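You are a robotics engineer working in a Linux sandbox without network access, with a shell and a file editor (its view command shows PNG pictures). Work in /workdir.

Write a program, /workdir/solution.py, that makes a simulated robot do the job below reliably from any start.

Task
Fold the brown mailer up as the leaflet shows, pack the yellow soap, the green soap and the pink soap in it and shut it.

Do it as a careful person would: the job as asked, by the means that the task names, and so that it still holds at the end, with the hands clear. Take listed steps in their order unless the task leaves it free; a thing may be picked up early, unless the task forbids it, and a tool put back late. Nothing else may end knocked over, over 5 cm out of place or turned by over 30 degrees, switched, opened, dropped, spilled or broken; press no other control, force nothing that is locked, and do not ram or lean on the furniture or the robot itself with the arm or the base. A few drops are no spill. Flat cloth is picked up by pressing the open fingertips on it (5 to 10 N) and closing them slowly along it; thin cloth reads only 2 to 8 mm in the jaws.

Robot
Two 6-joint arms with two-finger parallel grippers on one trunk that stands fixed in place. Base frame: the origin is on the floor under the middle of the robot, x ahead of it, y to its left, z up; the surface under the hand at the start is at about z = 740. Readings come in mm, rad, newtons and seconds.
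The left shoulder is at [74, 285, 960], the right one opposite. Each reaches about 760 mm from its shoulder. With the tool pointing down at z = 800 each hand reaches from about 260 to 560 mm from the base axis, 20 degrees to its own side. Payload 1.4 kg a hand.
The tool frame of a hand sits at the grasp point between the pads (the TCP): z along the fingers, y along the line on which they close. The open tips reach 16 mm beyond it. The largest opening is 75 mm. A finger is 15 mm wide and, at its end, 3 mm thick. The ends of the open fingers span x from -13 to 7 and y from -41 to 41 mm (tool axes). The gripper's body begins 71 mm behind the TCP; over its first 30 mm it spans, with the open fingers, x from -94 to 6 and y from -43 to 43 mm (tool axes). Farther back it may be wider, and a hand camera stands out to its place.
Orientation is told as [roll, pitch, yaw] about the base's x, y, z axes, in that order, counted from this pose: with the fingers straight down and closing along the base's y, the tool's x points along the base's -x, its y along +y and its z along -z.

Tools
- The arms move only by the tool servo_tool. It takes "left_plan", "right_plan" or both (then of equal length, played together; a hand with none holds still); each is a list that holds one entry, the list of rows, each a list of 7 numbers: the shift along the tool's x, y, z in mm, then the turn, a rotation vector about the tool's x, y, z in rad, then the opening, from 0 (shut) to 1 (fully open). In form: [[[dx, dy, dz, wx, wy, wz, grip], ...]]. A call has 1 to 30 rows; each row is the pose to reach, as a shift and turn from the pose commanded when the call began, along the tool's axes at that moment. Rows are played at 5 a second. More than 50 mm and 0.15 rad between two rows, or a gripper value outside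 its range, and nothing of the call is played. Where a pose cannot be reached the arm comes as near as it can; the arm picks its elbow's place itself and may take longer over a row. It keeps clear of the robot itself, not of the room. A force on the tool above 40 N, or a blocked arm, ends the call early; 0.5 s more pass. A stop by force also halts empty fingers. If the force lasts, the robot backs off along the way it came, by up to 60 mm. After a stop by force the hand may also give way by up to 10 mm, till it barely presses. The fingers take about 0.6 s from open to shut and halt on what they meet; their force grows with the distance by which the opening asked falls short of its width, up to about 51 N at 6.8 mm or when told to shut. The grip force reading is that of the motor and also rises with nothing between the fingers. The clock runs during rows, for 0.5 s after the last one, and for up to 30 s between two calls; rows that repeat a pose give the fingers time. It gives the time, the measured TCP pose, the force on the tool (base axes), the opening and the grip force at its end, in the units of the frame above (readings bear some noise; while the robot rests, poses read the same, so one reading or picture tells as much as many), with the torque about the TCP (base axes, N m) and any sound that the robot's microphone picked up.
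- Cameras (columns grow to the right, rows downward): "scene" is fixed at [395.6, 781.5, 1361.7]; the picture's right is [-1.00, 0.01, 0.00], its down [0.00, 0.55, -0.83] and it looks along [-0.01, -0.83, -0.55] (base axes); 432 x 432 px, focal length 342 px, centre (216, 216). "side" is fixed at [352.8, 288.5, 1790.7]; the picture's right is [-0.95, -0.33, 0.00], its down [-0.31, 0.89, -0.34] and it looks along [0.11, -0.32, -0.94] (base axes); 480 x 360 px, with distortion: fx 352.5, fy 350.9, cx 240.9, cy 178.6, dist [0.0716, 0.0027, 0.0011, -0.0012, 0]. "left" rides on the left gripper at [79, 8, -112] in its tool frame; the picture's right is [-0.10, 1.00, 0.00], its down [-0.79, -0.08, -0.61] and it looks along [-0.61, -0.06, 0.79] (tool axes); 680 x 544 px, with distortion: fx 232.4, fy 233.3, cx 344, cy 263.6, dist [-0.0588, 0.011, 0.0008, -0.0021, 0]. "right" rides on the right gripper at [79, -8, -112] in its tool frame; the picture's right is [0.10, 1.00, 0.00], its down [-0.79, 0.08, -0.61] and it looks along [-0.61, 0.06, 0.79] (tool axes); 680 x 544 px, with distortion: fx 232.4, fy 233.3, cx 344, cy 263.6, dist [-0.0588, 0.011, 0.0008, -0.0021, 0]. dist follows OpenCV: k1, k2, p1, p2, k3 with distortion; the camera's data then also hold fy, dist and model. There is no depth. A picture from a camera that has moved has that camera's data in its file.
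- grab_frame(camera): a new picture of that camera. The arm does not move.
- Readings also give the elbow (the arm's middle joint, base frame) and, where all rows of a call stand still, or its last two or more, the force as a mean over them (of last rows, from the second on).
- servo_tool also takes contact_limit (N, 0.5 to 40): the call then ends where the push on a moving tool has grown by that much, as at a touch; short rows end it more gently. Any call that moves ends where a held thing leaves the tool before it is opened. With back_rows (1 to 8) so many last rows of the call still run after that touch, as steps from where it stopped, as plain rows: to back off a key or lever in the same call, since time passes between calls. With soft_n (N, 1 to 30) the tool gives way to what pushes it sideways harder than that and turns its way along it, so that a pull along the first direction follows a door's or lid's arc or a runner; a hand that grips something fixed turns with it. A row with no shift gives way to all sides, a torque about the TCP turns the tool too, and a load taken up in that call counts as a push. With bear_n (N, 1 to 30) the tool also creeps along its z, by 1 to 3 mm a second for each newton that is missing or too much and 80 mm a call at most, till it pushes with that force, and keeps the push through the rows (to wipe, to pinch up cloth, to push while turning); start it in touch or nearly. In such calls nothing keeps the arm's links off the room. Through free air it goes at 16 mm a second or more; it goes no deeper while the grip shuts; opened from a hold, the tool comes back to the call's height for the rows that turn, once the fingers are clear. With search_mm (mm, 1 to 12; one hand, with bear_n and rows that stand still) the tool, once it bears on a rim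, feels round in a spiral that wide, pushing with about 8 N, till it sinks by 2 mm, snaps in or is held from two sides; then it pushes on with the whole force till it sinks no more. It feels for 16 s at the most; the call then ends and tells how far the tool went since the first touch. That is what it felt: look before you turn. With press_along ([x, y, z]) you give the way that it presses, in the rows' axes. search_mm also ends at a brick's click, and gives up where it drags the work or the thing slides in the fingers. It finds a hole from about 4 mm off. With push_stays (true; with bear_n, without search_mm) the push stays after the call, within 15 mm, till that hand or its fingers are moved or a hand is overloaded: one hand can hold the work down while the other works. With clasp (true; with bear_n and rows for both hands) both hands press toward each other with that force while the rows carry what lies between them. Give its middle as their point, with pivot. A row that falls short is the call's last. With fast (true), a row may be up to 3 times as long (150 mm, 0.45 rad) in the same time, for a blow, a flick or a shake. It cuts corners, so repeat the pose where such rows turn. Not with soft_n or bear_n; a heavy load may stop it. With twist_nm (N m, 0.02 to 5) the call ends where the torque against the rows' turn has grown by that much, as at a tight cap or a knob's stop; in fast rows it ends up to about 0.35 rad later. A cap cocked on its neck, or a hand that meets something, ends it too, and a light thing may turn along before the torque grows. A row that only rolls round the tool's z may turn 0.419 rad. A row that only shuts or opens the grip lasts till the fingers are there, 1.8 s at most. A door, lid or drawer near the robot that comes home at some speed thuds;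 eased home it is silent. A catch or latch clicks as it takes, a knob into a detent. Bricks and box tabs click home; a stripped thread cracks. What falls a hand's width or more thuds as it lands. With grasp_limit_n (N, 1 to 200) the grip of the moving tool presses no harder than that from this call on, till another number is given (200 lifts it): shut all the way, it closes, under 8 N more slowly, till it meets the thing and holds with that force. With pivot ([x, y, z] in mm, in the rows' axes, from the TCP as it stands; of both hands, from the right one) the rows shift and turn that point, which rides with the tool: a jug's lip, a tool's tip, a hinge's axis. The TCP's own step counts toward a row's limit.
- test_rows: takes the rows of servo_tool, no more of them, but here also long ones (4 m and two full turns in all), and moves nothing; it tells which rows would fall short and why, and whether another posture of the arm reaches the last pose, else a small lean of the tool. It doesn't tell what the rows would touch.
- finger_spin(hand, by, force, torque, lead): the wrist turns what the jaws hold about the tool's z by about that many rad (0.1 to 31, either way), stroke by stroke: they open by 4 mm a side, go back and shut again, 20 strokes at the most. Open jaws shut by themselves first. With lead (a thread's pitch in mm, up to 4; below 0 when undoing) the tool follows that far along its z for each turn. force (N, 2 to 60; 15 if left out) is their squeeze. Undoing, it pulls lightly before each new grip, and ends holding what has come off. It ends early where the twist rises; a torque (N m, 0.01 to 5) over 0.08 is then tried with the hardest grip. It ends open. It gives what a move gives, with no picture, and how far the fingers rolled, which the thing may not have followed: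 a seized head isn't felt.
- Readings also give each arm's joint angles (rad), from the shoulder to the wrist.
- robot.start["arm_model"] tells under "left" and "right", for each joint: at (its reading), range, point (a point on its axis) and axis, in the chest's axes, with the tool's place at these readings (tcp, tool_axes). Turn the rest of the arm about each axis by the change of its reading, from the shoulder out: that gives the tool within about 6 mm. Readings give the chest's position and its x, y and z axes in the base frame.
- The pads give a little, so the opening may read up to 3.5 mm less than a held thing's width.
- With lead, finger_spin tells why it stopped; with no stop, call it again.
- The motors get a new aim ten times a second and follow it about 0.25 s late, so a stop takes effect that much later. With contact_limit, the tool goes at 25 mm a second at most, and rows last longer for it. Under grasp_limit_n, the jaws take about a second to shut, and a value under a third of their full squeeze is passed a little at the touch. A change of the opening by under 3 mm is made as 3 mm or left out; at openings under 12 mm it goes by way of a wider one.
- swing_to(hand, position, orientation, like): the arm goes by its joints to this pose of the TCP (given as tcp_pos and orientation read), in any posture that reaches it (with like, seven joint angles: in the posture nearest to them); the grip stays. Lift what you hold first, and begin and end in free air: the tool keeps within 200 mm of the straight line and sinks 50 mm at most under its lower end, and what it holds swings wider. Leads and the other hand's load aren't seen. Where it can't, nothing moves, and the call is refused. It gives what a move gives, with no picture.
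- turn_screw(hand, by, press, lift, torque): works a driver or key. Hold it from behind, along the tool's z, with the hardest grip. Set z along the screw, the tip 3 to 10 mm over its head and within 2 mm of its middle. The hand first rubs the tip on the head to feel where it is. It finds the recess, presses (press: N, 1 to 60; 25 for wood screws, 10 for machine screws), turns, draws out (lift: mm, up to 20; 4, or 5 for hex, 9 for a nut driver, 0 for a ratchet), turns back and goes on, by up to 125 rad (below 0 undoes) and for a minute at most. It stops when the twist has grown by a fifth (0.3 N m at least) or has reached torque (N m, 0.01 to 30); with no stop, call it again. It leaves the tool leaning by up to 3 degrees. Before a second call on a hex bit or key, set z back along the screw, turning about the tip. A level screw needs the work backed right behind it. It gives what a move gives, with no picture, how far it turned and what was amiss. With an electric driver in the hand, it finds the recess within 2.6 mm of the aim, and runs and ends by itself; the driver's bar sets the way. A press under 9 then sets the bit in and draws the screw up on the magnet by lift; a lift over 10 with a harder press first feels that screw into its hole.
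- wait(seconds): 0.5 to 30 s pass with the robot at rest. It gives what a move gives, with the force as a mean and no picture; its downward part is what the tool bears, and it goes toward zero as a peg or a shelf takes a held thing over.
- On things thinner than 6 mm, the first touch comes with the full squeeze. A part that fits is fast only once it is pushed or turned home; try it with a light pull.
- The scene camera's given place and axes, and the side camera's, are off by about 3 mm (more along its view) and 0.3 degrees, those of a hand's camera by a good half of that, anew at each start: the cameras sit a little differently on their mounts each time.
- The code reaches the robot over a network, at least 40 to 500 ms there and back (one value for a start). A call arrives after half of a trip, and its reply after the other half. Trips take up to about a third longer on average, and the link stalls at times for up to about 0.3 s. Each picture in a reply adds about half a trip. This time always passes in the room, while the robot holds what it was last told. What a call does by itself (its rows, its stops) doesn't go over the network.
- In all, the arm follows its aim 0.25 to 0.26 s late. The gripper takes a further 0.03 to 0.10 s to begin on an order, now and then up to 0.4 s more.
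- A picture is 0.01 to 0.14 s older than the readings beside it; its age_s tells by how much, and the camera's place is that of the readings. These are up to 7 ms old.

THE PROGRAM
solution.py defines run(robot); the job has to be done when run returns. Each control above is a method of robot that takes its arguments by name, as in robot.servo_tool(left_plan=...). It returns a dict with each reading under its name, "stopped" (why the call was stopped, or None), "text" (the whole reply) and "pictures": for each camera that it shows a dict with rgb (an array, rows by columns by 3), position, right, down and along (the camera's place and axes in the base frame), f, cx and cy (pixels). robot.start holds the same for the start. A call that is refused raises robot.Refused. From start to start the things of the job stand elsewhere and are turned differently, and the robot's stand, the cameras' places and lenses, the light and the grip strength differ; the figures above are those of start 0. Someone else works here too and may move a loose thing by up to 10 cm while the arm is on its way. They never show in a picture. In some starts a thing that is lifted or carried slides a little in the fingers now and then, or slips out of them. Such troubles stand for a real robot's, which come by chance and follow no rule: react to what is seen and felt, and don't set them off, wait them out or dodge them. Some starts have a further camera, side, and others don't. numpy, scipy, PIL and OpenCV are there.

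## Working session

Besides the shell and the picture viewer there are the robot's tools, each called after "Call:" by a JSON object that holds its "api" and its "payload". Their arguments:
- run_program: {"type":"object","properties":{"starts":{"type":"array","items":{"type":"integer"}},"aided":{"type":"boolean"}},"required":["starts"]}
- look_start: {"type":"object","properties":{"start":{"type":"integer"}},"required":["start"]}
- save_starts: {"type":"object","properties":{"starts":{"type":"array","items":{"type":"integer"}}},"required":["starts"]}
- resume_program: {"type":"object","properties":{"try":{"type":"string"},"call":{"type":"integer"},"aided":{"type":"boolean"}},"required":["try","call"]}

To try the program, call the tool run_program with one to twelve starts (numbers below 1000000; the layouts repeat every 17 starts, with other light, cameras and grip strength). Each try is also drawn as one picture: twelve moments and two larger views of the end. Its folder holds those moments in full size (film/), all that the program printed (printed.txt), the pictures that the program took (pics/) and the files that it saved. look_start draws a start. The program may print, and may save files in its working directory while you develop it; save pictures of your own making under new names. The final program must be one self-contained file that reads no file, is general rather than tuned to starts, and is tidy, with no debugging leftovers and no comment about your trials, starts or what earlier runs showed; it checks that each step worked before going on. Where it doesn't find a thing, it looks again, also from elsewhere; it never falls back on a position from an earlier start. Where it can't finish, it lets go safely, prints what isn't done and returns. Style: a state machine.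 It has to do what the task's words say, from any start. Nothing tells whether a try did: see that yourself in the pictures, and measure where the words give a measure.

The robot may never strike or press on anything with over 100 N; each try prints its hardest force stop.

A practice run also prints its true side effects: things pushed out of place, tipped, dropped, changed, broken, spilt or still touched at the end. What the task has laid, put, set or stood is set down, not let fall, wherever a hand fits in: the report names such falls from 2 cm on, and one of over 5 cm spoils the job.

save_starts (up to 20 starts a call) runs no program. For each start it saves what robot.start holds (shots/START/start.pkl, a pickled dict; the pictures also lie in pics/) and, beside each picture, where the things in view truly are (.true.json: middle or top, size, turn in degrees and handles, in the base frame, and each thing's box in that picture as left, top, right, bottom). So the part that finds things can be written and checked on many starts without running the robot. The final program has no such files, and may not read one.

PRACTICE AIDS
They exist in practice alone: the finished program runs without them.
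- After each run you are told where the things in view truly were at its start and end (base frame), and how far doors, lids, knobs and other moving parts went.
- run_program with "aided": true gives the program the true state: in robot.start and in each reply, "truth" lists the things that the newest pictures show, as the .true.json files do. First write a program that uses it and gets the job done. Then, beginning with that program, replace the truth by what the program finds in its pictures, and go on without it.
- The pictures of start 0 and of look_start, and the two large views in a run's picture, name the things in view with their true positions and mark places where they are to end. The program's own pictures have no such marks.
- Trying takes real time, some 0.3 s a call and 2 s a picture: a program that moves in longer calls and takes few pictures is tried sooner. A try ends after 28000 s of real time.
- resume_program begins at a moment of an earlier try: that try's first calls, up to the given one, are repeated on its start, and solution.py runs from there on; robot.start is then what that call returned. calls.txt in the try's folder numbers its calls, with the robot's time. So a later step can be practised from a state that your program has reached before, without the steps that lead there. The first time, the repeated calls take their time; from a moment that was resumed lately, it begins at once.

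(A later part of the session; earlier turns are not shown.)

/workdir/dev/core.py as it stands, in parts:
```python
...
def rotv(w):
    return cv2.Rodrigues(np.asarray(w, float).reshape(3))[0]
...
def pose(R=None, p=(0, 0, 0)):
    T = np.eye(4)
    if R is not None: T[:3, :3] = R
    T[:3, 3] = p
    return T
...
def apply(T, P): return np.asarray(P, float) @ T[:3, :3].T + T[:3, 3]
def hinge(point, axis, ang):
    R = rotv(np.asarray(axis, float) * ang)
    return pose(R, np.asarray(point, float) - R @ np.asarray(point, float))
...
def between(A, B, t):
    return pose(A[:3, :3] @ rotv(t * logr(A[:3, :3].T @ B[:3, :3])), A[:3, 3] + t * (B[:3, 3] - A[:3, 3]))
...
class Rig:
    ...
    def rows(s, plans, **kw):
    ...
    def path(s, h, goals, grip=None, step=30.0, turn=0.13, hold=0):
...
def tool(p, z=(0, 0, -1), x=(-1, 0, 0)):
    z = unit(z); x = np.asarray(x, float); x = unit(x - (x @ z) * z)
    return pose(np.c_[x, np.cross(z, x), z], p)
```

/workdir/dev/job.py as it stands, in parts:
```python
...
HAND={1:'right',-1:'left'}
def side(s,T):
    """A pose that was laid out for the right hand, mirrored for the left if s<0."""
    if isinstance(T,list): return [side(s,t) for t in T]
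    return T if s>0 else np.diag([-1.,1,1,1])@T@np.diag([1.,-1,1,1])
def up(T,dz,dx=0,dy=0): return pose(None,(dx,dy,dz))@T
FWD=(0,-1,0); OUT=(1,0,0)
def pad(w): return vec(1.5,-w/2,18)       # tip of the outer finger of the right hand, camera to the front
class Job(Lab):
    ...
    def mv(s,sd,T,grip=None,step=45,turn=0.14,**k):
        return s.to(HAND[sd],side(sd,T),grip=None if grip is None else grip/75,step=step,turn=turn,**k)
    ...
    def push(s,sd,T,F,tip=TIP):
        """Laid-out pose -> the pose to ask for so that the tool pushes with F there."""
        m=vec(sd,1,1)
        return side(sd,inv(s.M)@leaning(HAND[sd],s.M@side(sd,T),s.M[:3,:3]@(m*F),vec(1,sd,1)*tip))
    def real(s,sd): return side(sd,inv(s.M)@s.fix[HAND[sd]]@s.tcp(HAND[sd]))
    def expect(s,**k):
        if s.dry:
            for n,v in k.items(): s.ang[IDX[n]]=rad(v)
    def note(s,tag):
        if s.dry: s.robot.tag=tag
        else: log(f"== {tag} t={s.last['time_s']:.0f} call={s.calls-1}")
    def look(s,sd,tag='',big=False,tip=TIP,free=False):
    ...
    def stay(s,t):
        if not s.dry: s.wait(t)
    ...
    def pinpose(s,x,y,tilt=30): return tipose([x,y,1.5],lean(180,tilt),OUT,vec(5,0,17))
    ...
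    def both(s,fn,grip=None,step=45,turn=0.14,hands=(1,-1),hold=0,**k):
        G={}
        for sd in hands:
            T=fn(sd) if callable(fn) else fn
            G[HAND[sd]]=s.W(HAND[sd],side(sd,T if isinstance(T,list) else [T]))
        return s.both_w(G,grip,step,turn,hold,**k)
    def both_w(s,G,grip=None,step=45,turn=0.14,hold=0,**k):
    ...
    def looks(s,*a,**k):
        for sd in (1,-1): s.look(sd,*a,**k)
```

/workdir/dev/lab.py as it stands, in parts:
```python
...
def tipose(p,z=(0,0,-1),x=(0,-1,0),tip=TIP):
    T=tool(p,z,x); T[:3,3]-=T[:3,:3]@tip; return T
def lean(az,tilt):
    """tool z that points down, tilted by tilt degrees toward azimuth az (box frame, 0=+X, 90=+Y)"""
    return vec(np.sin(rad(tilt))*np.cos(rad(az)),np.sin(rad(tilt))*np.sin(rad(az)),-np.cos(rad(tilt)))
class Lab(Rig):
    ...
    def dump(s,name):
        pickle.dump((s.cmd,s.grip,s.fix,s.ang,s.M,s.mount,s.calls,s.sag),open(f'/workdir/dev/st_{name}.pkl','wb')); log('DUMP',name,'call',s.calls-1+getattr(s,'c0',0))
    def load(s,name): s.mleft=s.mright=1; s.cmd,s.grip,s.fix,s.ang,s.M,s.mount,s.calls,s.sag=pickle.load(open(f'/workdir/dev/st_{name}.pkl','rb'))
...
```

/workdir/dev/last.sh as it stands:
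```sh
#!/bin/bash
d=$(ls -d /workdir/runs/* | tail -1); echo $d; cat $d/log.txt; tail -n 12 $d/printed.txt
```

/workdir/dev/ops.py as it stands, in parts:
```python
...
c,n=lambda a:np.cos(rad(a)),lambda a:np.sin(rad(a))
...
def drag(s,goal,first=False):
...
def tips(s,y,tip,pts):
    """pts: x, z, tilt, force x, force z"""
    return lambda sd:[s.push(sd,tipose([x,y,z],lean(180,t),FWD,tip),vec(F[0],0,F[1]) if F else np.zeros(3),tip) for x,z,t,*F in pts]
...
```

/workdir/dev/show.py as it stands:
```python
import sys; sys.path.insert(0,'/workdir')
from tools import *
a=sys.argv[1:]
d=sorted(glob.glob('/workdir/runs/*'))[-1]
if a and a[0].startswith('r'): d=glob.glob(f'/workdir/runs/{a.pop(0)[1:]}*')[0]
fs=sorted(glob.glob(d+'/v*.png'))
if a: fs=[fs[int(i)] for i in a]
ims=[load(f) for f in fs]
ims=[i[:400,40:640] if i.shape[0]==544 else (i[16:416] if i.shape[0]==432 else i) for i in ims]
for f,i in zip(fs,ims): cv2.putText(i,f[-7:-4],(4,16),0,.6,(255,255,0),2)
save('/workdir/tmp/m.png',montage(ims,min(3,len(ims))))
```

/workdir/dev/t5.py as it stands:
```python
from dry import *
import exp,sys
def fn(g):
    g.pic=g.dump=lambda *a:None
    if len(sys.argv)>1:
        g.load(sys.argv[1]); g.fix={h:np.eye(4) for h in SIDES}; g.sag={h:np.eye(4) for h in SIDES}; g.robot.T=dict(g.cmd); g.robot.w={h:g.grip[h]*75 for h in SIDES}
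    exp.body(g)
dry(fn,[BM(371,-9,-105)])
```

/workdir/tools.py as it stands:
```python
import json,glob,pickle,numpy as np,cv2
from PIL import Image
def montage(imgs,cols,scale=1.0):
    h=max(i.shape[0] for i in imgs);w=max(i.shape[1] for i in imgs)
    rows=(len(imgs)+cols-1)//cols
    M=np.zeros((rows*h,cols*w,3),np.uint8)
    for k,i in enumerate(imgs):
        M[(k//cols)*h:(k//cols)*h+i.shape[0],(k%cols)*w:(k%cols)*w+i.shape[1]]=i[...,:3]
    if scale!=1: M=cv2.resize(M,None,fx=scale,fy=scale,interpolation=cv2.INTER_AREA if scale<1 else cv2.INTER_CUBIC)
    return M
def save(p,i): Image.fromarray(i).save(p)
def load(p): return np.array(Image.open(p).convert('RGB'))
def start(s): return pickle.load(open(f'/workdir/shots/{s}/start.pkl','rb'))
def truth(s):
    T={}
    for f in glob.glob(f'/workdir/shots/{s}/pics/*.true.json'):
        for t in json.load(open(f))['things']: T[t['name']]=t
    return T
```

```bash
cd /workdir; python3 - <<'EOF'
t=open('dev/ops.py').read()
t=t[:t.index('def pry')]+'''
def pry(s,sd,y,x0,L,rise=30):
    tip=pad(30); X=x0+L; k=dict(hands=(sd,))
    s.both(tips(s,y,tip,[(X+7,70,10),(X+7,16,10)]),grip=30,**k); s.look(sd,'pry',tip=tip,free=True)
    s.both(tips(s,y,tip,[(X+6,3,10),(X+6,-1,10,0,-3),(X,-1,10,-5,-3)]+[(x0+np.sqrt(L*L-z*z),z-2,10,-5,0) for z in np.arange(4,rise+1,4)]+[(X+8,rise,10),(X+8,14,20)]),step=7,**k)
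    s.look(sd,'pried',tip=tip,free=True)
def ear(s,sd,e,over=163):
    y=e*76; name=('bear' if e>0 else 'fear')+('R' if sd>0 else 'L'); s.note(name); tip=pad(30); k=dict(hands=(sd,))
    pry(s,sd,y,95,48.2,36); s.expect(**{name:20})
    A=lambda a: (95+48*c(a)-9*n(20),48*n(a)-9*c(20),20,-2*n(a)-1,1)
    E=lambda a,l,f: (95+l*c(a)+1.5*n(a),l*n(a)-1.5*c(a),np.interp(a,[90,150],[20,10]),-f*n(a),f*c(a))
    s.both(tips(s,y,tip,[(148,2,20)]+[A(a) for a in np.arange(13,71,8)]),step=10,**k); s.look(sd,'69',tip=tip)
    s.both(tips(s,y,tip,[E(78,37,2),E(88,36,2.5),E(100,36,2.5),E(115,36,3),E(130,36,3),E(145,36,4),E(over,36,4)]),step=12,**k); s.look(sd,'over',tip=tip)
    s.stay(5); s.both(tips(s,y,tip,[(62,30,10),(75,70,10)]),**k); s.expect(**{name:95}); s.look(sd,'off',tip=tip,free=True)
def pin2(s,sd,x,y,w=50,tilt=30,f=18,z=80):
    T=s.pinpose(x,y,tilt)
    s.mv(sd,[up(T,z),up(T,12)],grip=w); s.look(sd,'near',True,free=True)
    s.mv(sd,[up(T,0),between(up(T,-f/2),s.push(sd,T,vec(0,0,-f)),.5)],step=9); s.look(sd,'pinned')
def away(s,sd,z=70,x=60):
    T=s.real(sd); s.mv(sd,[up(T,10),up(T,z),up(T,z,x)])
def ears(s,e):
    pin2(s,-1,10,e*76); ear(s,1,e)
    s.mv(1,up(s.real(1),15,80)); away(s,-1,70,130)
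    pin2(s,1,10,e*76,tilt=25); ear(s,-1,e)
    s.mv(-1,up(s.real(-1),15,30)); away(s,1,70,90)
GT=vec(1.5,0,11)
def G(s,sd,e,a,tilt,l=36,r=27,x=95,F=(0,0,0)):
    p=apply(hinge((0,e*51.5,0),e*EX,rad(a)),(x,e*(51.5+r),l))
    return s.push(sd,tipose(p,lean(90,tilt),FWD,GT),vec(*F),GT)
'''
open('dev/ops.py','w').write(t)
EOF
cat > dev/exp.py <<'EOF'
from ops import *
def body(s):
    s.rows({h:s.path(h,tool([300,sg*230,940]),step=45) for h,sg in (('left',1),('right',-1))})
    drag(s,pose(rotv(EZ*rad(-83)),(s.M[0,3]-5,0,741.5)),True); s.both(lambda sd:up(s.real(sd),50,60)); s.dump('a')
    ears(s,1); s.dump('b')
def run(robot):
    s=Job(robot); body(s)
EOF
cd dev; python3 t5.py
```

```text
12 bearR r other:[-20]
13 bearR r other:[-22]
21 bearL l other:[-32]
22 bearL l other:[-31]
time 55.00000000000001 calls 24
```

Call:
{"api": "run_program", "payload": {"starts": [0], "aided": true}}

```text
start 0: the program ran to its end; ended at 74 s after 46 calls; force stops 1, the hardest at 52 N; side effects: none; picture: runs/035_start0/film.png
truly, at the start (base frame, mm): brown mailer middle [371.0, -9.0, 741.0], turned -105.0 degrees; yellow soap middle [337.0, 270.0, 748.0], turned -115.0 degrees; brown mailer inside top [375.0, -10.0, 743.0], turned -105.0 degrees; green soap middle [333.0, -352.0, 748.0], turned -125.0 degrees; pink soap middle [510.0, -338.0, 748.0], turned -106.0 degrees; brown mailer right inner wall middle [320.0, -201.0, 741.0], turned to -0.0 degrees (shut 90.0, open 0.0); brown mailer right wall top middle [329.0, -168.0, 741.0], turned to -0.0 degrees (shut 90.0, open 0.0); brown mailer right outer wall middle [338.0, -134.0, 741.0], turned to -0.0 degrees (shut 90.0, open 0.0); brown mailer right back ear middle [420.0, -143.0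, 741.0], turned to 0.0 degrees (shut 90.0, open 0.0); brown mailer front wall middle [291.0, 12.0, 741.0], turned to 0.0 degrees (shut 90.0, open 0.0); brown mailer right front ear middle [262.0, -102.0, 741.0], turned to -0.0 degrees (shut 90.0, open 0.0); brown mailer left front ear middle [322.0, 126.0, 741.0], turned to -0.0 degrees (shut 90.0, open 0.0); brown mailer right lid wing middle [502.0, -157.0, 741.0], turned to 0.0 degrees (shut 90.0, open 0.0); brown mailer left outer wall middle [404.0, 117.0, 741.0], turned to -0.0 degrees (shut 90.0, open 0.0); brown mailer back wall middle [452.0, -30.0, 741.0], turned to -0.0 degrees (shut 90.0, open 0.0); brown mailer left wall top middle [413.0, 151.0, 741.0], turned to -0.0 degrees (shut 90.0, open 0.0)
truly, at the end (base frame, mm): brown mailer middle [366.0, -8.0, 742.0], turned -91.0 degrees; yellow soap middle [337.0, 270.0, 748.0], turned -115.0 degrees; brown mailer inside top [370.0, -9.0, 743.0], turned -91.0 degrees; green soap middle [333.0, -352.0, 748.0], turned -125.0 degrees; pink soap middle [510.0, -338.0, 748.0], turned -106.0 degrees; brown mailer right back ear middle [446.0, -112.0, 763.0], turned to 69.6 degrees (shut 90.0, open 0.0); brown mailer left back ear middle [449.0, 97.0, 761.0], turned to 57.9 degrees (shut 90.0, open 0.0); brown mailer right lid wing middle [529.0, -121.0, 742.0], turned to 0.1 degrees (shut 90.0, open 0.0); brown mailer back wall middle [449.0, -10.0, 742.0], turned to -0.0 degrees (shut 90.0, open 0.0); brown mailer right outer wall middle [364.0, -138.0, 742.0], turned to 0.0 degrees (shut 90.0, open 0.0); brown mailer left lid wing middle [531.0, 99.0, 742.0], turned to 0.2 degrees (shut 90.0, open 0.0); brown mailer left outer wall middle [367.0, 122.0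, 742.0], turned to 0.0 degrees (shut 90.0, open 0.0); brown mailer right wall top middle [363.0, -173.0, 742.0], turned to 0.0 degrees (shut 90.0, open 0.0); brown mailer left wall top middle [368.0, 156.0, 742.0], turned to 0.0 degrees (shut 90.0, open 0.0); brown mailer lid middle [530.0, -11.0, 742.0], turned to 0.1 degrees (shut 90.0, open 0.0); brown mailer right inner wall middle [363.0, -207.0, 742.0], turned to 0.0 degrees (shut 90.0, open 0.0)
truly, parts that move: brown mailer right inner wall turns from 90 (shut) to 0 (open) degrees: -0 at the start, -0 to -0 on the way, 0 at the end; brown mailer right wall top turns from 90 (shut) to 0 (open) degrees: -0 at the start, -0 to -0 on the way, 0 at the end; brown mailer right outer wall turns from 90 (shut) to 0 (open) degrees: -0 at the start, -0 to -0 on the way, 0 at the end; brown mailer right back ear turns from 90 (shut) to 0 (open) degrees: 0 at the start, 0 to 125 on the way, 69.6 at the end; brown mailer front wall turns from 90 (shut) to 0 (open) degrees: 0 at the start, 0 to 0 on the way, 0 at the end; brown mailer right front ear turns from 90 (shut) to 0 (open) degrees: -0 at the start, -0 to -0 on the way, 0 at the end; brown mailer left front ear turns from 90 (shut) to 0 (open) degrees: -0 at the start, -0 to -0 on the way, 0 at the end; brown mailer right lid wing turns from 90 (shut) to 0 (open) degrees: 0 at the start, 0 to 0.1 on the way, 0.1 at the end
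```

```bash
cd /workdir; dev/last.sh
```

```text
/workdir/runs/035_start0
== drag t=2 call=1
  mount right [  81.9   -7.2 -114.7] 0.76
v00 first r [117.   18.9 112.1] F [ 3.2 -3.5 -0.5] w75 hit0.88 d 2.8 sag [ 3.   3.5 -0.7] box(371,-9,741,-105)
  mount left [  75.4    6.7 -109.4] 0.86
v01 first l [112.9  21.7 112.6] F [-1.  -5.8 -0.8] w75 hit0.87 d 3.4 sag [-3.   0.1 -0.4] box(371,-9,741,-105)
v02 low r [108.4  19.6  18.8] F [ 0.1 -0.2  0.6] w0 hit0.89 d 3.2 sag [ 5.   4.1 -2.4] box(371,-9,741,-105)
v03 low l [112.1  18.1  18.7] F [-0.1 -0.4  1.3] w0 hit0.89 d 5.5 sag [ 3.5 -3.1 -2.8] box(371,-9,741,-105)
v04 dragged r [95.9 37.2 24.6] F [ 0.1  0.5 -2.9] w0 hit0.89 d 3.1 sag [-0.1 -0.7  2.9] box(366,-5,742,-91)
v05 dragged l [113.9   2.1  27.3] F [ 0.2  0.8 -2.3] w0 hit0.93 d 6.9 sag [-0.7  0.7  2.5] box(366,-5,742,-91)
DUMP a call 12
v06 near l [13.5 83.9 15.6] F [-0.3 -1.3  1.7] w50 hit0.72 d 11.4 sag [ 3.1 -5.4 -0.9] box(366,-5,742,-91)
v07 pinned l [ 7.3 78.2  3. ] F [-2.7  1.4 17.3] w50 hit0.72 d 2.2 box(366,-5,742,-91)
== bearR t=19 call=16
v08 pry r [153.1  75.3  22.7] F [ 0.9 -0.9  1.1] w30 hit0.92 d 3.1 sag [ 3.7  3.3 -3.3] box(366,-5,742,-91)
v09 pried r [148.5  76.6  12.4] F [-0.5  0.2  2.2] w30 hit0.91 d 2.8 sag [ 1.3  2.7 -1.8] box(366,-5,742,-91) bearR=13
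v10 69 r [107.1  76.7  31. ] F [ 2.9  1.4 -2. ] w30 hit0.93 d 3.4 box(366,-5,742,-91) bearR=70
v11 over r [71.4 82.3 35.9] F [20.  -2.9 28.7] w29 hit0.88 d 11.3 box(366,-5,742,-91) bearR=125
v12 off r [75.7 76.4 54.2] F [-1.   3.2 -2.3] w30 hit0.89 d 10.1 sag [-2.9  4.9  5.3] box(366,-5,742,-91) bearR=71
v13 near r [ 4.3 68.8 23.3] F [0.4 0.1 1.6] w50 hit0.78 d 1.9 sag [ 4.   3.4 -2. ] box(366,-5,742,-91) bearR=70
v14 pinned r [ 6.  74.   2.9] F [ 3.8 -6.6 16.6] w50 hit0.67 d 3.2 box(366,-5,742,-91) bearR=70
== bearL t=48 call=33
v15 pry l [142.8  66.7  20.2] F [0.6 0.1 2.5] w30 hit0.84 d 8.5 sag [ 4.1  0.1 -4.1] box(366,-5,741,-91) bearR=70
v16 pried l [156.8  74.9   7.8] F [ 0.8  3.9 -1.7] w30 hit0.85 d 2.3 sag [ 3.3 -4.1  2.4] box(366,-5,741,-91) bearL=12 bearR=70
v17 69 l [103.9  83.6  36.3] F [-2.4 -1.5 -1.2] w30 hit0.86 d 5.4 box(366,-5,741,-91) bearL=79 bearR=70
   > stopped in row 7 (left hand): the force on the tool passed its limit at 52 N (the readings are from after the stop) (hand on the other arm); the commanded pose is now the measured one
v18 over l [88.8 82.2 37.3] F [-3.4  4.4  6.8] w29 hit0.86 d 3.2 box(366,-5,741,-91) bearL=103 bearR=70
v19 off l [90.5 83.3 53.8] F [-2.6  9.1 -8.4] w29 hit0.91 d 3.4 sag [ -3.4 -14.8  16. ] box(366,-8,742,-91) bearL=59 bearR=70
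DUMP b call 46
```

```bash
cd /workdir; python3 - <<'EOF'
t=open('dev/ops.py').read()
a=t.index('def pin2'); b=t.index('GT=vec')
t=t[:a]+'''def pin2(s,sd,x,y,tilt=10,f=16,z=70,F=(0,0)):
    T=tipose([x,y,1.5],lean(180,tilt),FWD)
    s.mv(sd,[up(T,z)],grip=0); s.mv(sd,up(T,12)); s.look(sd,'near',True,free=True)
    s.mv(sd,[up(T,0),s.push(sd,up(T,-1),vec(*F,-f))],step=6); s.look(sd,'pinned')
def away(s,sd,z=70,x=60):
    T=s.real(sd); s.mv(sd,[up(T,10),up(T,z),up(T,z,x)])
def ears(s,e):
    pin2(s,-1,55,e*76); ear(s,1,e,152)
    pin2(s,1,55,e*76); away(s,-1,70,20)
    ear(s,-1,e,152); away(s,1,65,10)
'''+t[b:]
open('dev/ops.py','w').write(t)
EOF
cat > dev/exp.py <<'EOF'
from ops import *
def body(s):
    ears(s,1); s.dump('b')
def run(robot):
    s=Job(robot); s.load('a'); body(s)
EOF
cd dev; python3 t5.py a
```

```text
11 bearR r bearR:-3
18 bearL r bearR:2
time 37.2 calls 18
```

Call:
{"api": "resume_program", "payload": {"try": "runs/035_start0", "call": 12, "aided": true}}

```text
start 0: the program ran to its end; ended at 66 s after 34 calls; force stops 0; side effects: none; picture: runs/036_start0/film.png
truly, at the start (base frame, mm): brown mailer middle [371.0, -9.0, 741.0], turned -105.0 degrees; yellow soap middle [337.0, 270.0, 748.0], turned -115.0 degrees; brown mailer inside top [375.0, -10.0, 743.0], turned -105.0 degrees; green soap middle [333.0, -352.0, 748.0], turned -125.0 degrees; pink soap middle [510.0, -338.0, 748.0], turned -106.0 degrees; brown mailer right inner wall middle [320.0, -201.0, 741.0], turned to -0.0 degrees (shut 90.0, open 0.0); brown mailer right wall top middle [329.0, -168.0, 741.0], turned to -0.0 degrees (shut 90.0, open 0.0); brown mailer right outer wall middle [338.0, -134.0, 741.0], turned to -0.0 degrees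 (shut 90.0, open 0.0); brown mailer right back ear middle [420.0, -143.0, 741.0], turned to 0.0 degrees (shut 90.0, open 0.0); brown mailer front wall middle [291.0, 12.0, 741.0], turned to 0.0 degrees (shut 90.0, open 0.0); brown mailer right front ear middle [262.0, -102.0, 741.0], turned to -0.0 degrees (shut 90.0, open 0.0); brown mailer left front ear middle [322.0, 126.0, 741.0], turned to -0.0 degrees (shut 90.0, open 0.0); brown mailer right lid wing middle [502.0, -157.0, 741.0], turned to 0.0 degrees (shut 90.0, open 0.0); brown mailer left outer wall middle [404.0, 117.0, 741.0], turned to -0.0 degrees (shut 90.0, open 0.0); brown mailer back wall middle [452.0, -30.0, 741.0], turned to -0.0 degrees (shut 90.0, open 0.0); brown mailer left wall top middle [413.0, 151.0, 741.0], turned to -0.0 degrees (shut 90.0, open 0.0)
truly, at the end (base frame, mm): brown mailer middle [366.0, -5.0, 742.0], turned -91.0 degrees; yellow soap middle [337.0, 270.0, 748.0], turned -115.0 degrees; brown mailer inside top [370.0, -5.0, 743.0], turned -91.0 degrees; green soap middle [333.0, -352.0, 748.0], turned -125.0 degrees; pink soap middle [510.0, -338.0, 748.0], turned -106.0 degrees; brown mailer right back ear middle [446.0, -100.0, 764.0], turned to 91.3 degrees (shut 90.0, open 0.0); brown mailer left back ear middle [449.0, 89.0, 764.0], turned to 91.2 degrees (shut 90.0, open 0.0); brown mailer back wall middle [449.0, -6.0, 741.0], turned to -0.0 degrees (shut 90.0, open 0.0); brown mailer right lid wing middle [529.0, -117.0, 742.0], turned to 0.0 degrees (shut 90.0, open 0.0); brown mailer right outer wall middle [364.0, -135.0, 742.0], turned to 0.0 degrees (shut 90.0, open 0.0); brown mailer lid middle [530.0, -7.0, 742.0], turned to 0.0 degrees (shut 90.0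, open 0.0); brown mailer left lid wing middle [532.0, 103.0, 742.0], turned to 0.0 degrees (shut 90.0, open 0.0); brown mailer left outer wall middle [367.0, 125.0, 741.0], turned to -0.0 degrees (shut 90.0, open 0.0); brown mailer right wall top middle [364.0, -170.0, 742.0], turned to 0.0 degrees (shut 90.0, open 0.0); brown mailer left wall top middle [368.0, 160.0, 742.0], turned to 0.0 degrees (shut 90.0, open 0.0); brown mailer right inner wall middle [363.0, -204.0, 742.0], turned to 0.0 degrees (shut 90.0, open 0.0)
truly, parts that move: brown mailer right inner wall turns from 90 (shut) to 0 (open) degrees: -0 at the start, -0 to -0 on the way, 0 at the end; brown mailer right wall top turns from 90 (shut) to 0 (open) degrees: -0 at the start, -0 to -0 on the way, 0 at the end; brown mailer right outer wall turns from 90 (shut) to 0 (open) degrees: -0 at the start, -0 to -0 on the way, 0 at the end; brown mailer right back ear turns from 90 (shut) to 0 (open) degrees: 0 at the start, 0 to 155.8 on the way, 91.3 at the end; brown mailer front wall turns from 90 (shut) to 0 (open) degrees: 0 at the start, 0 to 0 on the way, 0 at the end; brown mailer right front ear turns from 90 (shut) to 0 (open) degrees: -0 at the start, -0 to -0 on the way, 0 at the end; brown mailer left front ear turns from 90 (shut) to 0 (open) degrees: -0 at the start, -0 to -0 on the way, 0 at the end; brown mailer right lid wing turns from 90 (shut) to 0 (open) degrees: 0 at the start, 0 to 0 on the way, 0 at the end
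```

```bash
cd /workdir; dev/last.sh
```

```text
/workdir/runs/036_start0
v00 near l [60.4 79.  17.1] F [-0.7 -0.6  1.4] w0 hit0.94 d 6.5 sag [ 2.5 -3.3 -3.2] box(366,-5,742,-91)
v01 pinned l [58.4 77.9  0.6] F [-1.9 -2.7 14.1] w0 hit0.93 d 3.0 box(366,-5,742,-91)
== bearR t=18 call=17
v02 pry r [153.   76.1  21.7] F [ 0.1 -0.5  1.6] w30 hit0.92 d 3.6 sag [ 3.3  3.3 -2.4] box(366,-5,742,-91)
v03 pried r [148.6  75.6  14. ] F [0.1 0.  1.1] w30 hit0.90 d 2.7 sag [ 1.7  2.3 -2.4] box(366,-5,742,-91) bearR=14
v04 69 r [106.4  77.   30.3] F [ 1.3  0.  -3.6] w30 hit0.93 d 3.4 box(366,-5,742,-91) bearR=71
v05 over r [54.4 79.1 18.8] F [ 2.  -4.4  1.2] w30 hit0.92 d 2.6 box(366,-5,742,-91) bearR=156
v06 off r [69.9 77.6 65.9] F [ 0.5 -1.9 -1.4] w30 hit0.91 d 1.6 sag [-1.2 -1.7  1.3] box(366,-5,742,-91) bearR=92
v07 near r [58.8 73.8 18.1] F [-0.1  0.1  2.5] w0 hit0.91 d 2.9 sag [ 3.6  1.9 -3.2] box(366,-5,742,-91) bearR=91
v08 pinned r [55.2 76.9  0. ] F [-0.6  2.8 15.1] w0 hit0.93 d 1.8 box(366,-5,742,-91) bearR=91
== bearL t=45 call=34
v09 pry l [148.5  72.3  16. ] F [ 0.2 -0.1  1.2] w30 hit0.92 d 3.4 sag [ 2.8 -2.4 -3. ] box(366,-5,742,-91) bearR=91
v10 pried l [151.8  75.1  11.1] F [ 1.6  2.4 -0.2] w30 hit0.91 d 1.8 sag [ 2.3 -3.4  0.4] box(366,-5,742,-91) bearL=13 bearR=91
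v11 69 l [105.   79.9  32.7] F [-2.3 -2.1 -2.3] w30 hit0.93 d 4.7 box(366,-5,742,-91) bearL=76 bearR=91
v12 over l [52.5 82.5 19.9] F [-1.7 -3.2  2.1] w30 hit0.91 d 3.2 box(366,-5,742,-91) bearL=155 bearR=91
v13 off l [64.4 76.7 67.5] F [0.2 0.3 0. ] w30 hit0.93 d 3.8 sag [-1.7  4.5  2.7] box(366,-5,742,-91) bearL=92 bearR=91
DUMP b call 46
```

```bash
cd /workdir; python3 - <<'EOF'
t=open('dev/ops.py').read()
a=t.index('GT=vec')
t=t[:a]+'''def G(e,a,tilt,l,r,back=0,dz=0,x=95):
    p=apply(hinge((0,e*51.5,0),e*EX,rad(a)),(x,e*(51.5+r),l))
    return up(tipose(p-back*lean(90,tilt),lean(90,tilt),FWD),dz)
def carry(s,poses,Ms,**k):
    M0=s.M; W={'left':[],'right':[]}
    for T,M in zip(poses,Ms):
        s.M=M
        for sd in (1,-1): W[HAND[sd]].append(s.W(HAND[sd],side(sd,T)))
    if not s.dry: s.M=M0
    s.both_w(W,**k)
def backwall(s,xc=405):
    s.note('backwall'); g1=lambda a,**k: G(1,a,a-5,14,22,**k); g2=lambda a,**k: G(1,a,a-50,28,16,**k)
    s.both(g1(0,back=50),grip=36); s.looks('above',free=True)
    s.both(g1(0),step=15); s.both(g1(0),grip=0); s.looks('gripped')
    s.both([g1(a,dz=-1) for a in np.linspace(5,50,10)],step=10,turn=.09); s.expect(back=50); s.looks('50'); s.pic('scene')
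    for sd in (1,-1):
        s.mv(sd,g1(50),grip=24); s.mv(sd,[G(1,50,25,24,18),g2(50)]); s.look(sd,'regrip',free=True); s.mv(sd,g2(50),grip=0)
    goal=pose(rotv(EZ*rad(-90)),(xc,0,741.5))
    carry(s,[g2(50,dz=4),g2(50,dz=4),g2(50)],[s.M,goal,goal],step=15); s.looks('carried')
    s.both([g2(a,dz=-1) for a in np.linspace(55,97,8)],step=10,turn=.09); s.expect(back=95); s.looks('97'); s.pic('scene'); s.stay(4)
    s.both([g2(a) for a in (85,72,58)]); s.expect(back=58); s.both(g2(58),grip=30); s.both(g2(58,back=45)); s.looks('free',free=True); s.pic('scene')
'''
open('dev/ops.py','w').write(t)
EOF
cat > dev/exp.py <<'EOF'
from ops import *
def body(s):
    backwall(s); s.dump('c')
def run(robot):
    s=Job(robot); s.load('b'); body(s)
EOF
cd dev; python3 t5.py b
```

```text
3 backwall lr bearL:-3 bearR:-3
4 backwall lr bearL:-3 bearR:-3
6 backwall r lid:2 wingR:2
7 backwall r lid:2 bearR:-3 wingR:2
9 backwall l lid:2 wingL:2
10 backwall l lid:2 bearL:-3 wingL:2
11 backwall lr lid:2 bearL:-3 wingL:2 bearR:-3 wingR:2
12 backwall lr bearL:-3 bearR:-3
13 backwall lr back:-4 lid:-20 tuck:-26 bearL:-3 wingL:-16 bearR:-3 wingR:-16
14 backwall lr lid:2 wingL:2 wingR:2
time 23.099999999999994 calls 15
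```

Call:
{"api": "resume_program", "payload": {"try": "runs/036_start0", "call": 46, "aided": true}}

```text
start 0: the program ran to its end; ended at 103 s after 33 calls; force stops 0; side effects: none; picture: runs/037_start0/film.png
truly, at the start (base frame, mm): brown mailer middle [371.0, -9.0, 741.0], turned -105.0 degrees; yellow soap middle [337.0, 270.0, 748.0], turned -115.0 degrees; brown mailer inside top [375.0, -10.0, 743.0], turned -105.0 degrees; green soap middle [333.0, -352.0, 748.0], turned -125.0 degrees; pink soap middle [510.0, -338.0, 748.0], turned -106.0 degrees; brown mailer right inner wall middle [320.0, -201.0, 741.0], turned to -0.0 degrees (shut 90.0, open 0.0); brown mailer right wall top middle [329.0, -168.0, 741.0], turned to -0.0 degrees (shut 90.0, open 0.0); brown mailer right outer wall middle [338.0, -134.0, 741.0], turned to -0.0 degrees (shut 90.0, open 0.0); brown mailer right back ear middle [420.0, -143.0, 741.0], turned to 0.0 degrees (shut 90.0, open 0.0); brown mailer front wall middle [291.0, 12.0, 741.0], turned to 0.0 degrees (shut 90.0, open 0.0); brown mailer right front ear middle [262.0, -102.0, 741.0], turned to -0.0 degrees (shut 90.0, open 0.0); brown mailer left front ear middle [322.0, 126.0, 741.0], turned to -0.0 degrees (shut 90.0, open 0.0); brown mailer right lid wing middle [502.0, -157.0, 741.0], turned to 0.0 degrees (shut 90.0, open 0.0); brown mailer left outer wall middle [404.0, 117.0, 741.0], turned to -0.0 degrees (shut 90.0, open 0.0); brown mailer back wall middle [452.0, -30.0, 741.0], turned to -0.0 degrees (shut 90.0, open 0.0); brown mailer left wall top middle [413.0, 151.0, 741.0], turned to -0.0 degrees (shut 90.0, open 0.0)
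truly, at the end (base frame, mm): brown mailer middle [378.0, 5.0, 741.0], turned -95.0 degrees; yellow soap middle [337.0, 270.0, 748.0], turned -114.0 degrees; brown mailer inside top [382.0, 5.0, 743.0], turned -95.0 degrees; green soap middle [333.0, -352.0, 748.0], turned -125.0 degrees; pink soap middle [510.0, -338.0, 748.0], turned -106.0 degrees; brown mailer left back ear middle [441.0, 95.0, 779.0], turned to 89.0 degrees (shut 90.0, open 0.0); brown mailer right back ear middle [426.0, -94.0, 779.0], turned to 89.5 degrees (shut 90.0, open 0.0); brown mailer right outer wall middle [367.0, -125.0, 742.0], turned to 0.5 degrees (shut 90.0, open 0.0); brown mailer left outer wall middle [388.0, 135.0, 742.0], turned to 0.1 degrees (shut 90.0, open 0.0); brown mailer left lid wing middle [516.0, 104.0, 823.0], turned to 0.0 degrees (shut 90.0, open 0.0); brown mailer right lid wing middle [498.0, -115.0, 823.0], turned to 0.0 degrees (shut 90.0, open 0.0); brown mailer right wall top middle [365.0, -159.0, 742.0], turned to 0.0 degrees (shut 90.0, open 0.0); brown mailer left wall top middle [391.0, 169.0, 742.0], turned to 0.0 degrees (shut 90.0, open 0.0); brown mailer back wall middle [451.0, -1.0, 765.0], turned to 46.7 degrees (shut 90.0, open 0.0); brown mailer right inner wall middle [362.0, -193.0, 742.0], turned to 0.0 degrees (shut 90.0, open 0.0); brown mailer right front ear middle [287.0, -106.0, 742.0], turned to 0.8 degrees (shut 90.0, open 0.0)
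truly, parts that move: brown mailer right inner wall turns from 90 (shut) to 0 (open) degrees: -0 at the start, -0 to -0 on the way, 0 at the end; brown mailer right wall top turns from 90 (shut) to 0 (open) degrees: -0 at the start, -0 to -0 on the way, 0 at the end; brown mailer right outer wall turns from 90 (shut) to 0 (open) degrees: -0 at the start, -0 to 0.8 on the way, 0.5 at the end; brown mailer right back ear turns from 90 (shut) to 0 (open) degrees: 0 at the start, 0 to 155.8 on the way, 89.5 at the end; brown mailer front wall turns from 90 (shut) to 0 (open) degrees: 0 at the start, 0 to 0 on the way, 0 at the end; brown mailer right front ear turns from 90 (shut) to 0 (open) degrees: -0 at the start, -0 to 0.8 on the way, 0.8 at the end; brown mailer left front ear turns from 90 (shut) to 0 (open) degrees: -0 at the start, -0 to 0.5 on the way, 0.5 at the end; brown mailer right lid wing turns from 90 (shut) to 0 (open) degrees: 0 at the start, 0 to 0 on the way, 0 at the end
```

```bash
cd /workdir; dev/last.sh; python3 dev/show.py 2 4 6 11 13 16
```

```text
/workdir/runs/037_start0
== backwall t=66 call=46
v00 above r [88.5 83.8 60.8] F [ 2.9 -6.5 -0.2] w36 hit0.92 d 1.2 sag [-2.3 -4.5 -1.4] box(366,-5,742,-91) bearL=91 bearR=91
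v01 above l [95.5 77.8 68.5] F [-2.9 -6.6 -0.3] w36 hit0.92 d 1.0 sag [-2.   4.1 -1.1] box(366,-5,742,-91) bearL=91 bearR=91
v02 gripped r [94.7 70.9 15.3] F [ 0.5 -3.4  2.1] w2 hit0.89 d 2.5 box(366,-5,742,-91) bearL=90 bearR=90
v03 gripped l [95.3 73.6 14.9] F [-1.9 -4.9  1.4] w2 hit0.91 d 2.2 box(366,-5,742,-91) bearL=90 bearR=90
v04 50 r [95.1 53.  24.5] F [-0.8 -5.7  8.6] w2 hit0.80 d 1.6 box(361,-6,742,-91) back=48 bearL=92 bearR=88
v05 50 l [94.9 55.8 26.1] F [0.3 1.1 3.4] w2 hit0.74 d 3.9 box(361,-6,742,-91) back=48 bearL=92 bearR=88
v07 regrip r [99.  46.8 30.2] F [ 1.7 -4.4  0.5] w24 hit0.74 d 3.3 sag [-8.8 -2.9  0.2] box(361,-5,742,-92) back=48 bearL=92 bearR=88
v08 regrip l [96.7 46.3 30.3] F [-0.8 -3.9  0.4] w24 hit0.67 d 1.9 sag [-8.3  1.3  0.2] box(355,-6,742,-92) back=46 bearL=91 bearR=89
v09 carried r [95.9 44.  31.7] F [ 1.5 -5.1  1.5] w2 hit0.73 d 3.5 box(396,3,742,-92) tilt=1 back=44 bearL=91 bearR=88
v10 carried l [94.8 42.3 31.5] F [-1.  -4.2  2.1] w2 hit0.78 d 2.6 box(396,3,742,-92) tilt=1 back=44 bearL=91 bearR=88
v11 97 r [96.2 24.3 15.6] F [ 1.4 -5.1 13. ] w2 hit0.71 d 0.8 box(387,5,742,-94) tilt=1 back=92 bearL=93 bearR=87 outerR=1
v12 97 l [94.1 23.  14.2] F [-1.1 -0.1  2.8] w2 hit0.76 d 3.1 box(387,5,742,-94) tilt=1 back=92 bearL=93 bearR=87 outerR=1
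v14 free r [100.1  22.1  69.6] F [ 0.2  0.4 -1.8] w30 hit0.81 d 3.8 sag [-2.8 -2.   2.9] box(378,5,741,-95) back=47 bearL=89 bearR=90
v15 free l [98.3 22.2 71. ] F [-0.8  0.2 -2.4] w30 hit0.84 d 2.5 sag [-2.3 -0.8  3.9] box(378,5,741,-95) back=47 bearL=89 fearR=1 bearR=90
DUMP c call 79
```

View /workdir/tmp/m.png

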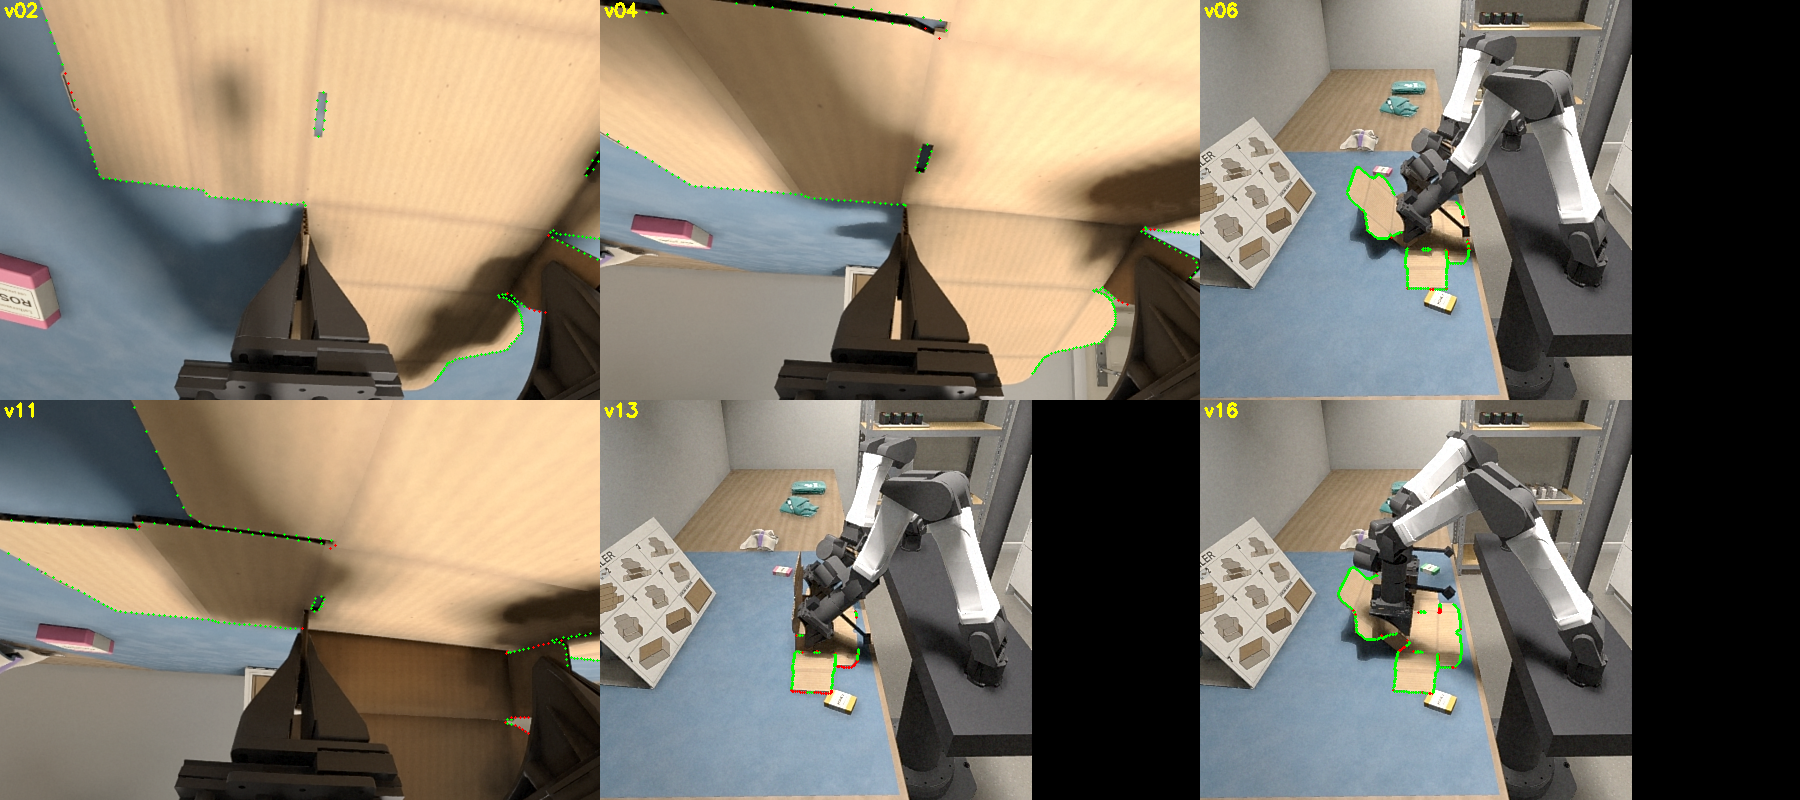

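```bash
cd /workdir; cat >> dev/ops.py <<'EOF'
def flap(s,sd,front,along,pts,u=0,w=30,inner=False):
    """pts: distance out, z, tilt, force out, force z; for the pad of the outer finger"""
    o,x=(-EY,EX) if front else (EX,-EY)
    tip=vec(1.5+min(u,10)*.4,(w/2 if front else -w/2)*(-1 if inner else 1),17.5); out=[]
    for d,z,t,*F in pts:
        z0=-EZ*c(t)-o*n(t)
        T=tipose(o*d+np.abs(x)*along+z*EZ,z0*c(u)-x*n(u),x,tip)
        out.append(s.push(sd,T,o*F[0]+EZ*F[1],tip) if F else T)
    s.tip=tip
    return out
def frontwall(s,sd=1,X=45,u=15):
    s.note('frontwall'); pin2(s,-sd,55,0,tilt=25,f=22)
    go=lambda pts,**k: s.mv(sd,flap(s,sd,True,X,pts,u),**k); L=64; x0=51.5
    go([(122,90,10),(122,16,10)],grip=30); s.look(sd,'pry',True,tip=s.tip,free=True)
    go([(122,3,10),(122,-1,10,0,-3),(115.5,-1,10,-6,-3)]+[(x0+np.sqrt(L*L-z*z),z-2,10,-8,0) for z in np.arange(4,41,4)]+[(124,40,10),(124,14,20)],step=7)
    s.expect(front=15); s.look(sd,'pried',tip=s.tip,free=True)
    A=lambda a: (x0+L*c(a)-9*n(20),L*n(a)-9*c(20),20,-4*n(a)-1,1)
    E=lambda a,l,f: (x0+l*c(a)+1.5*n(a),l*n(a)-1.5*c(a),np.interp(a,[90,150],[20,10]),-f*n(a),f*c(a))
    go([(120,2,20)]+[A(a) for a in np.arange(10,71,8)],step=10); s.expect(front=70); s.look(sd,'66',tip=s.tip)
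    go([E(78,53,4),E(88,52,4.5),E(100,52,5),E(115,52,5.5),E(130,52,6),E(143,52,7),E(152,52,7)],step=12); s.expect(front=152); s.look(sd,'over',tip=s.tip)
    s.stay(5); go([E(135,52,3),E(115,52,2),E(95,52,0),(66,55,20),(70,90,10)],step=20); s.expect(front=91); s.look(sd,'off',tip=s.tip,free=True)
def earpose(a,z=44,l=36):
    d=vec(c(a),n(a),0)
    return tipose(vec(95,-51.5,z)+l*d,(0,0,-1),-d)
def frontear(s,sd,over=152):
    name='fear'+('R' if sd>0 else 'L'); s.note(name)
    s.mv(sd,[up(earpose(20),45)],grip=50); s.look(sd,'above',free=True)
    s.mv(sd,earpose(20),step=15); s.mv(sd,earpose(20),grip=0); s.expect(**{name:20}); s.look(sd,'gripped')
    s.mv(sd,[earpose(a) for a in np.linspace(30,over,13)],turn=.12); s.expect(**{name:over}); s.look(sd,'over'); s.stay(5)
    s.mv(sd,[earpose(a) for a in np.linspace(over,91,6)]); s.expect(**{name:91}); s.mv(sd,earpose(91),grip=24); s.mv(sd,up(earpose(91),45)); s.look(sd,'off',free=True)
EOF
cat > dev/exp.py <<'EOF'
from ops import *
def body(s):
    s.both(lambda sd:tipose([130,-20,110],x=FWD))
    frontwall(s); s.dump('d')
    frontear(s,1); s.dump('e')
def run(robot):
    s=Job(robot); s.load('c'); body(s)
EOF
cd dev; python3 t5.py c
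```

```text
3 frontwall l bearL:-7
4 frontwall l bearL:-12 wingL:4
time 42.2 calls 16
```

```bash
cd /workdir; sed -i 's/def frontwall(s,sd=1,X=45,u=15)/def frontwall(s,sd=1,X=60,u=18)/; s/pin2(s,-sd,55,0,tilt=25,f=22)/pin2(s,-sd,45,21,tilt=12,f=22)/' dev/ops.py; cd dev; python3 t5.py c
```

```text
4 frontwall l lid:-5 bearL:-5 wingL:-5
13 fearR r other:[-21]
14 fearR r other:[-21]
time 41.800000000000004 calls 16
```

```bash
cd /workdir; cat > dev/exp.py <<'EOF'
from ops import *
def body(s):
    s.both(lambda sd:tipose([130,-20,110],x=FWD))
    frontwall(s); s.dump('d')
    away(s,-1,85,90); pin2(s,-1,138,0)
    frontear(s,1); s.dump('e')
def run(robot):
    s=Job(robot); s.load('c'); body(s)
EOF
cd dev; python3 t5.py c
```

```text
4 frontwall l lid:-5 bearL:-5 wingL:-5
10 frontwall l lid:1 bearL:2 wingL:0
time 46.99999999999999 calls 20
```

Call:
{"api": "resume_program", "payload": {"try": "runs/037_start0", "call": 79, "aided": true}}

```text
start 0: the program ran to its end; ended at 168 s after 36 calls; force stops 0; side effects: order box left side is still touched; picture: runs/038_start0/film.png
truly, at the start (base frame, mm): brown mailer middle [371.0, -9.0, 741.0], turned -105.0 degrees; yellow soap middle [337.0, 270.0, 748.0], turned -115.0 degrees; brown mailer inside top [375.0, -10.0, 743.0], turned -105.0 degrees; green soap middle [333.0, -352.0, 748.0], turned -125.0 degrees; pink soap middle [510.0, -338.0, 748.0], turned -106.0 degrees; brown mailer right inner wall middle [320.0, -201.0, 741.0], turned to -0.0 degrees (shut 90.0, open 0.0); brown mailer right wall top middle [329.0, -168.0, 741.0], turned to -0.0 degrees (shut 90.0, open 0.0); brown mailer right outer wall middle [338.0, -134.0, 741.0], turned to -0.0 degrees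 (shut 90.0, open 0.0); brown mailer right back ear middle [420.0, -143.0, 741.0], turned to 0.0 degrees (shut 90.0, open 0.0); brown mailer front wall middle [291.0, 12.0, 741.0], turned to 0.0 degrees (shut 90.0, open 0.0); brown mailer right front ear middle [262.0, -102.0, 741.0], turned to -0.0 degrees (shut 90.0, open 0.0); brown mailer left front ear middle [322.0, 126.0, 741.0], turned to -0.0 degrees (shut 90.0, open 0.0); brown mailer right lid wing middle [502.0, -157.0, 741.0], turned to 0.0 degrees (shut 90.0, open 0.0); brown mailer left outer wall middle [404.0, 117.0, 741.0], turned to -0.0 degrees (shut 90.0, open 0.0); brown mailer back wall middle [452.0, -30.0, 741.0], turned to -0.0 degrees (shut 90.0, open 0.0); brown mailer left wall top middle [413.0, 151.0, 741.0], turned to -0.0 degrees (shut 90.0, open 0.0)
truly, at the end (base frame, mm): brown mailer middle [380.0, 5.0, 741.0], turned -94.0 degrees; yellow soap middle [337.0, 270.0, 748.0], turned -114.0 degrees; brown mailer inside top [384.0, 4.0, 743.0], turned -94.0 degrees; green soap middle [333.0, -352.0, 748.0], turned -125.0 degrees; pink soap middle [510.0, -338.0, 748.0], turned -106.0 degrees; brown mailer left outer wall middle [388.0, 134.0, 741.0], turned to -0.0 degrees (shut 90.0, open 0.0); brown mailer left wall top middle [390.0, 169.0, 741.0], turned to 0.1 degrees (shut 90.0, open 0.0); brown mailer left inner wall middle [392.0, 203.0, 742.0], turned to -0.0 degrees (shut 90.0, open 0.0); brown mailer left back ear middle [443.0, 96.0, 779.0], turned to 89.0 degrees (shut 90.0, open 0.0); brown mailer left front ear middle [306.0, 127.0, 742.0], turned to 0.5 degrees (shut 90.0, open 0.0); brown mailer right back ear middle [431.0, -94.0, 779.0], turned to 89.5 degrees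 (shut 90.0, open 0.0); brown mailer right outer wall middle [372.0, -125.0, 742.0], turned to 0.2 degrees (shut 90.0, open 0.0); brown mailer right front ear middle [291.0, -108.0, 742.0], turned to 0.8 degrees (shut 90.0, open 0.0); brown mailer right wall top middle [370.0, -160.0, 742.0], turned to 0.0 degrees (shut 90.0, open 0.0); brown mailer left lid wing middle [520.0, 106.0, 819.0], turned to 0.0 degrees (shut 90.0, open 0.0); brown mailer right inner wall middle [368.0, -194.0, 742.0], turned to 0.0 degrees (shut 90.0, open 0.0)
truly, parts that move: brown mailer right inner wall turns from 90 (shut) to 0 (open) degrees: -0 at the start, -0 to -0 on the way, 0 at the end; brown mailer right wall top turns from 90 (shut) to 0 (open) degrees: -0 at the start, -0 to -0 on the way, 0 at the end; brown mailer right outer wall turns from 90 (shut) to 0 (open) degrees: -0 at the start, -0 to 0.8 on the way, 0.2 at the end; brown mailer right back ear turns from 90 (shut) to 0 (open) degrees: 0 at the start, 0 to 91.3 on the way, 89.5 at the end; brown mailer front wall turns from 90 (shut) to 0 (open) degrees: 0 at the start, 0 to 1.2 on the way, 0.7 at the end; brown mailer right front ear turns from 90 (shut) to 0 (open) degrees: -0 at the start, -0 to 0.8 on the way, 0.8 at the end; brown mailer left front ear turns from 90 (shut) to 0 (open) degrees: -0 at the start, -0 to 0.5 on the way, 0.5 at the end; brown mailer right lid wing turns from 90 (shut) to 0 (open) degrees: 0 at the start, 0 to 0 on the way, 0 at the end
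```

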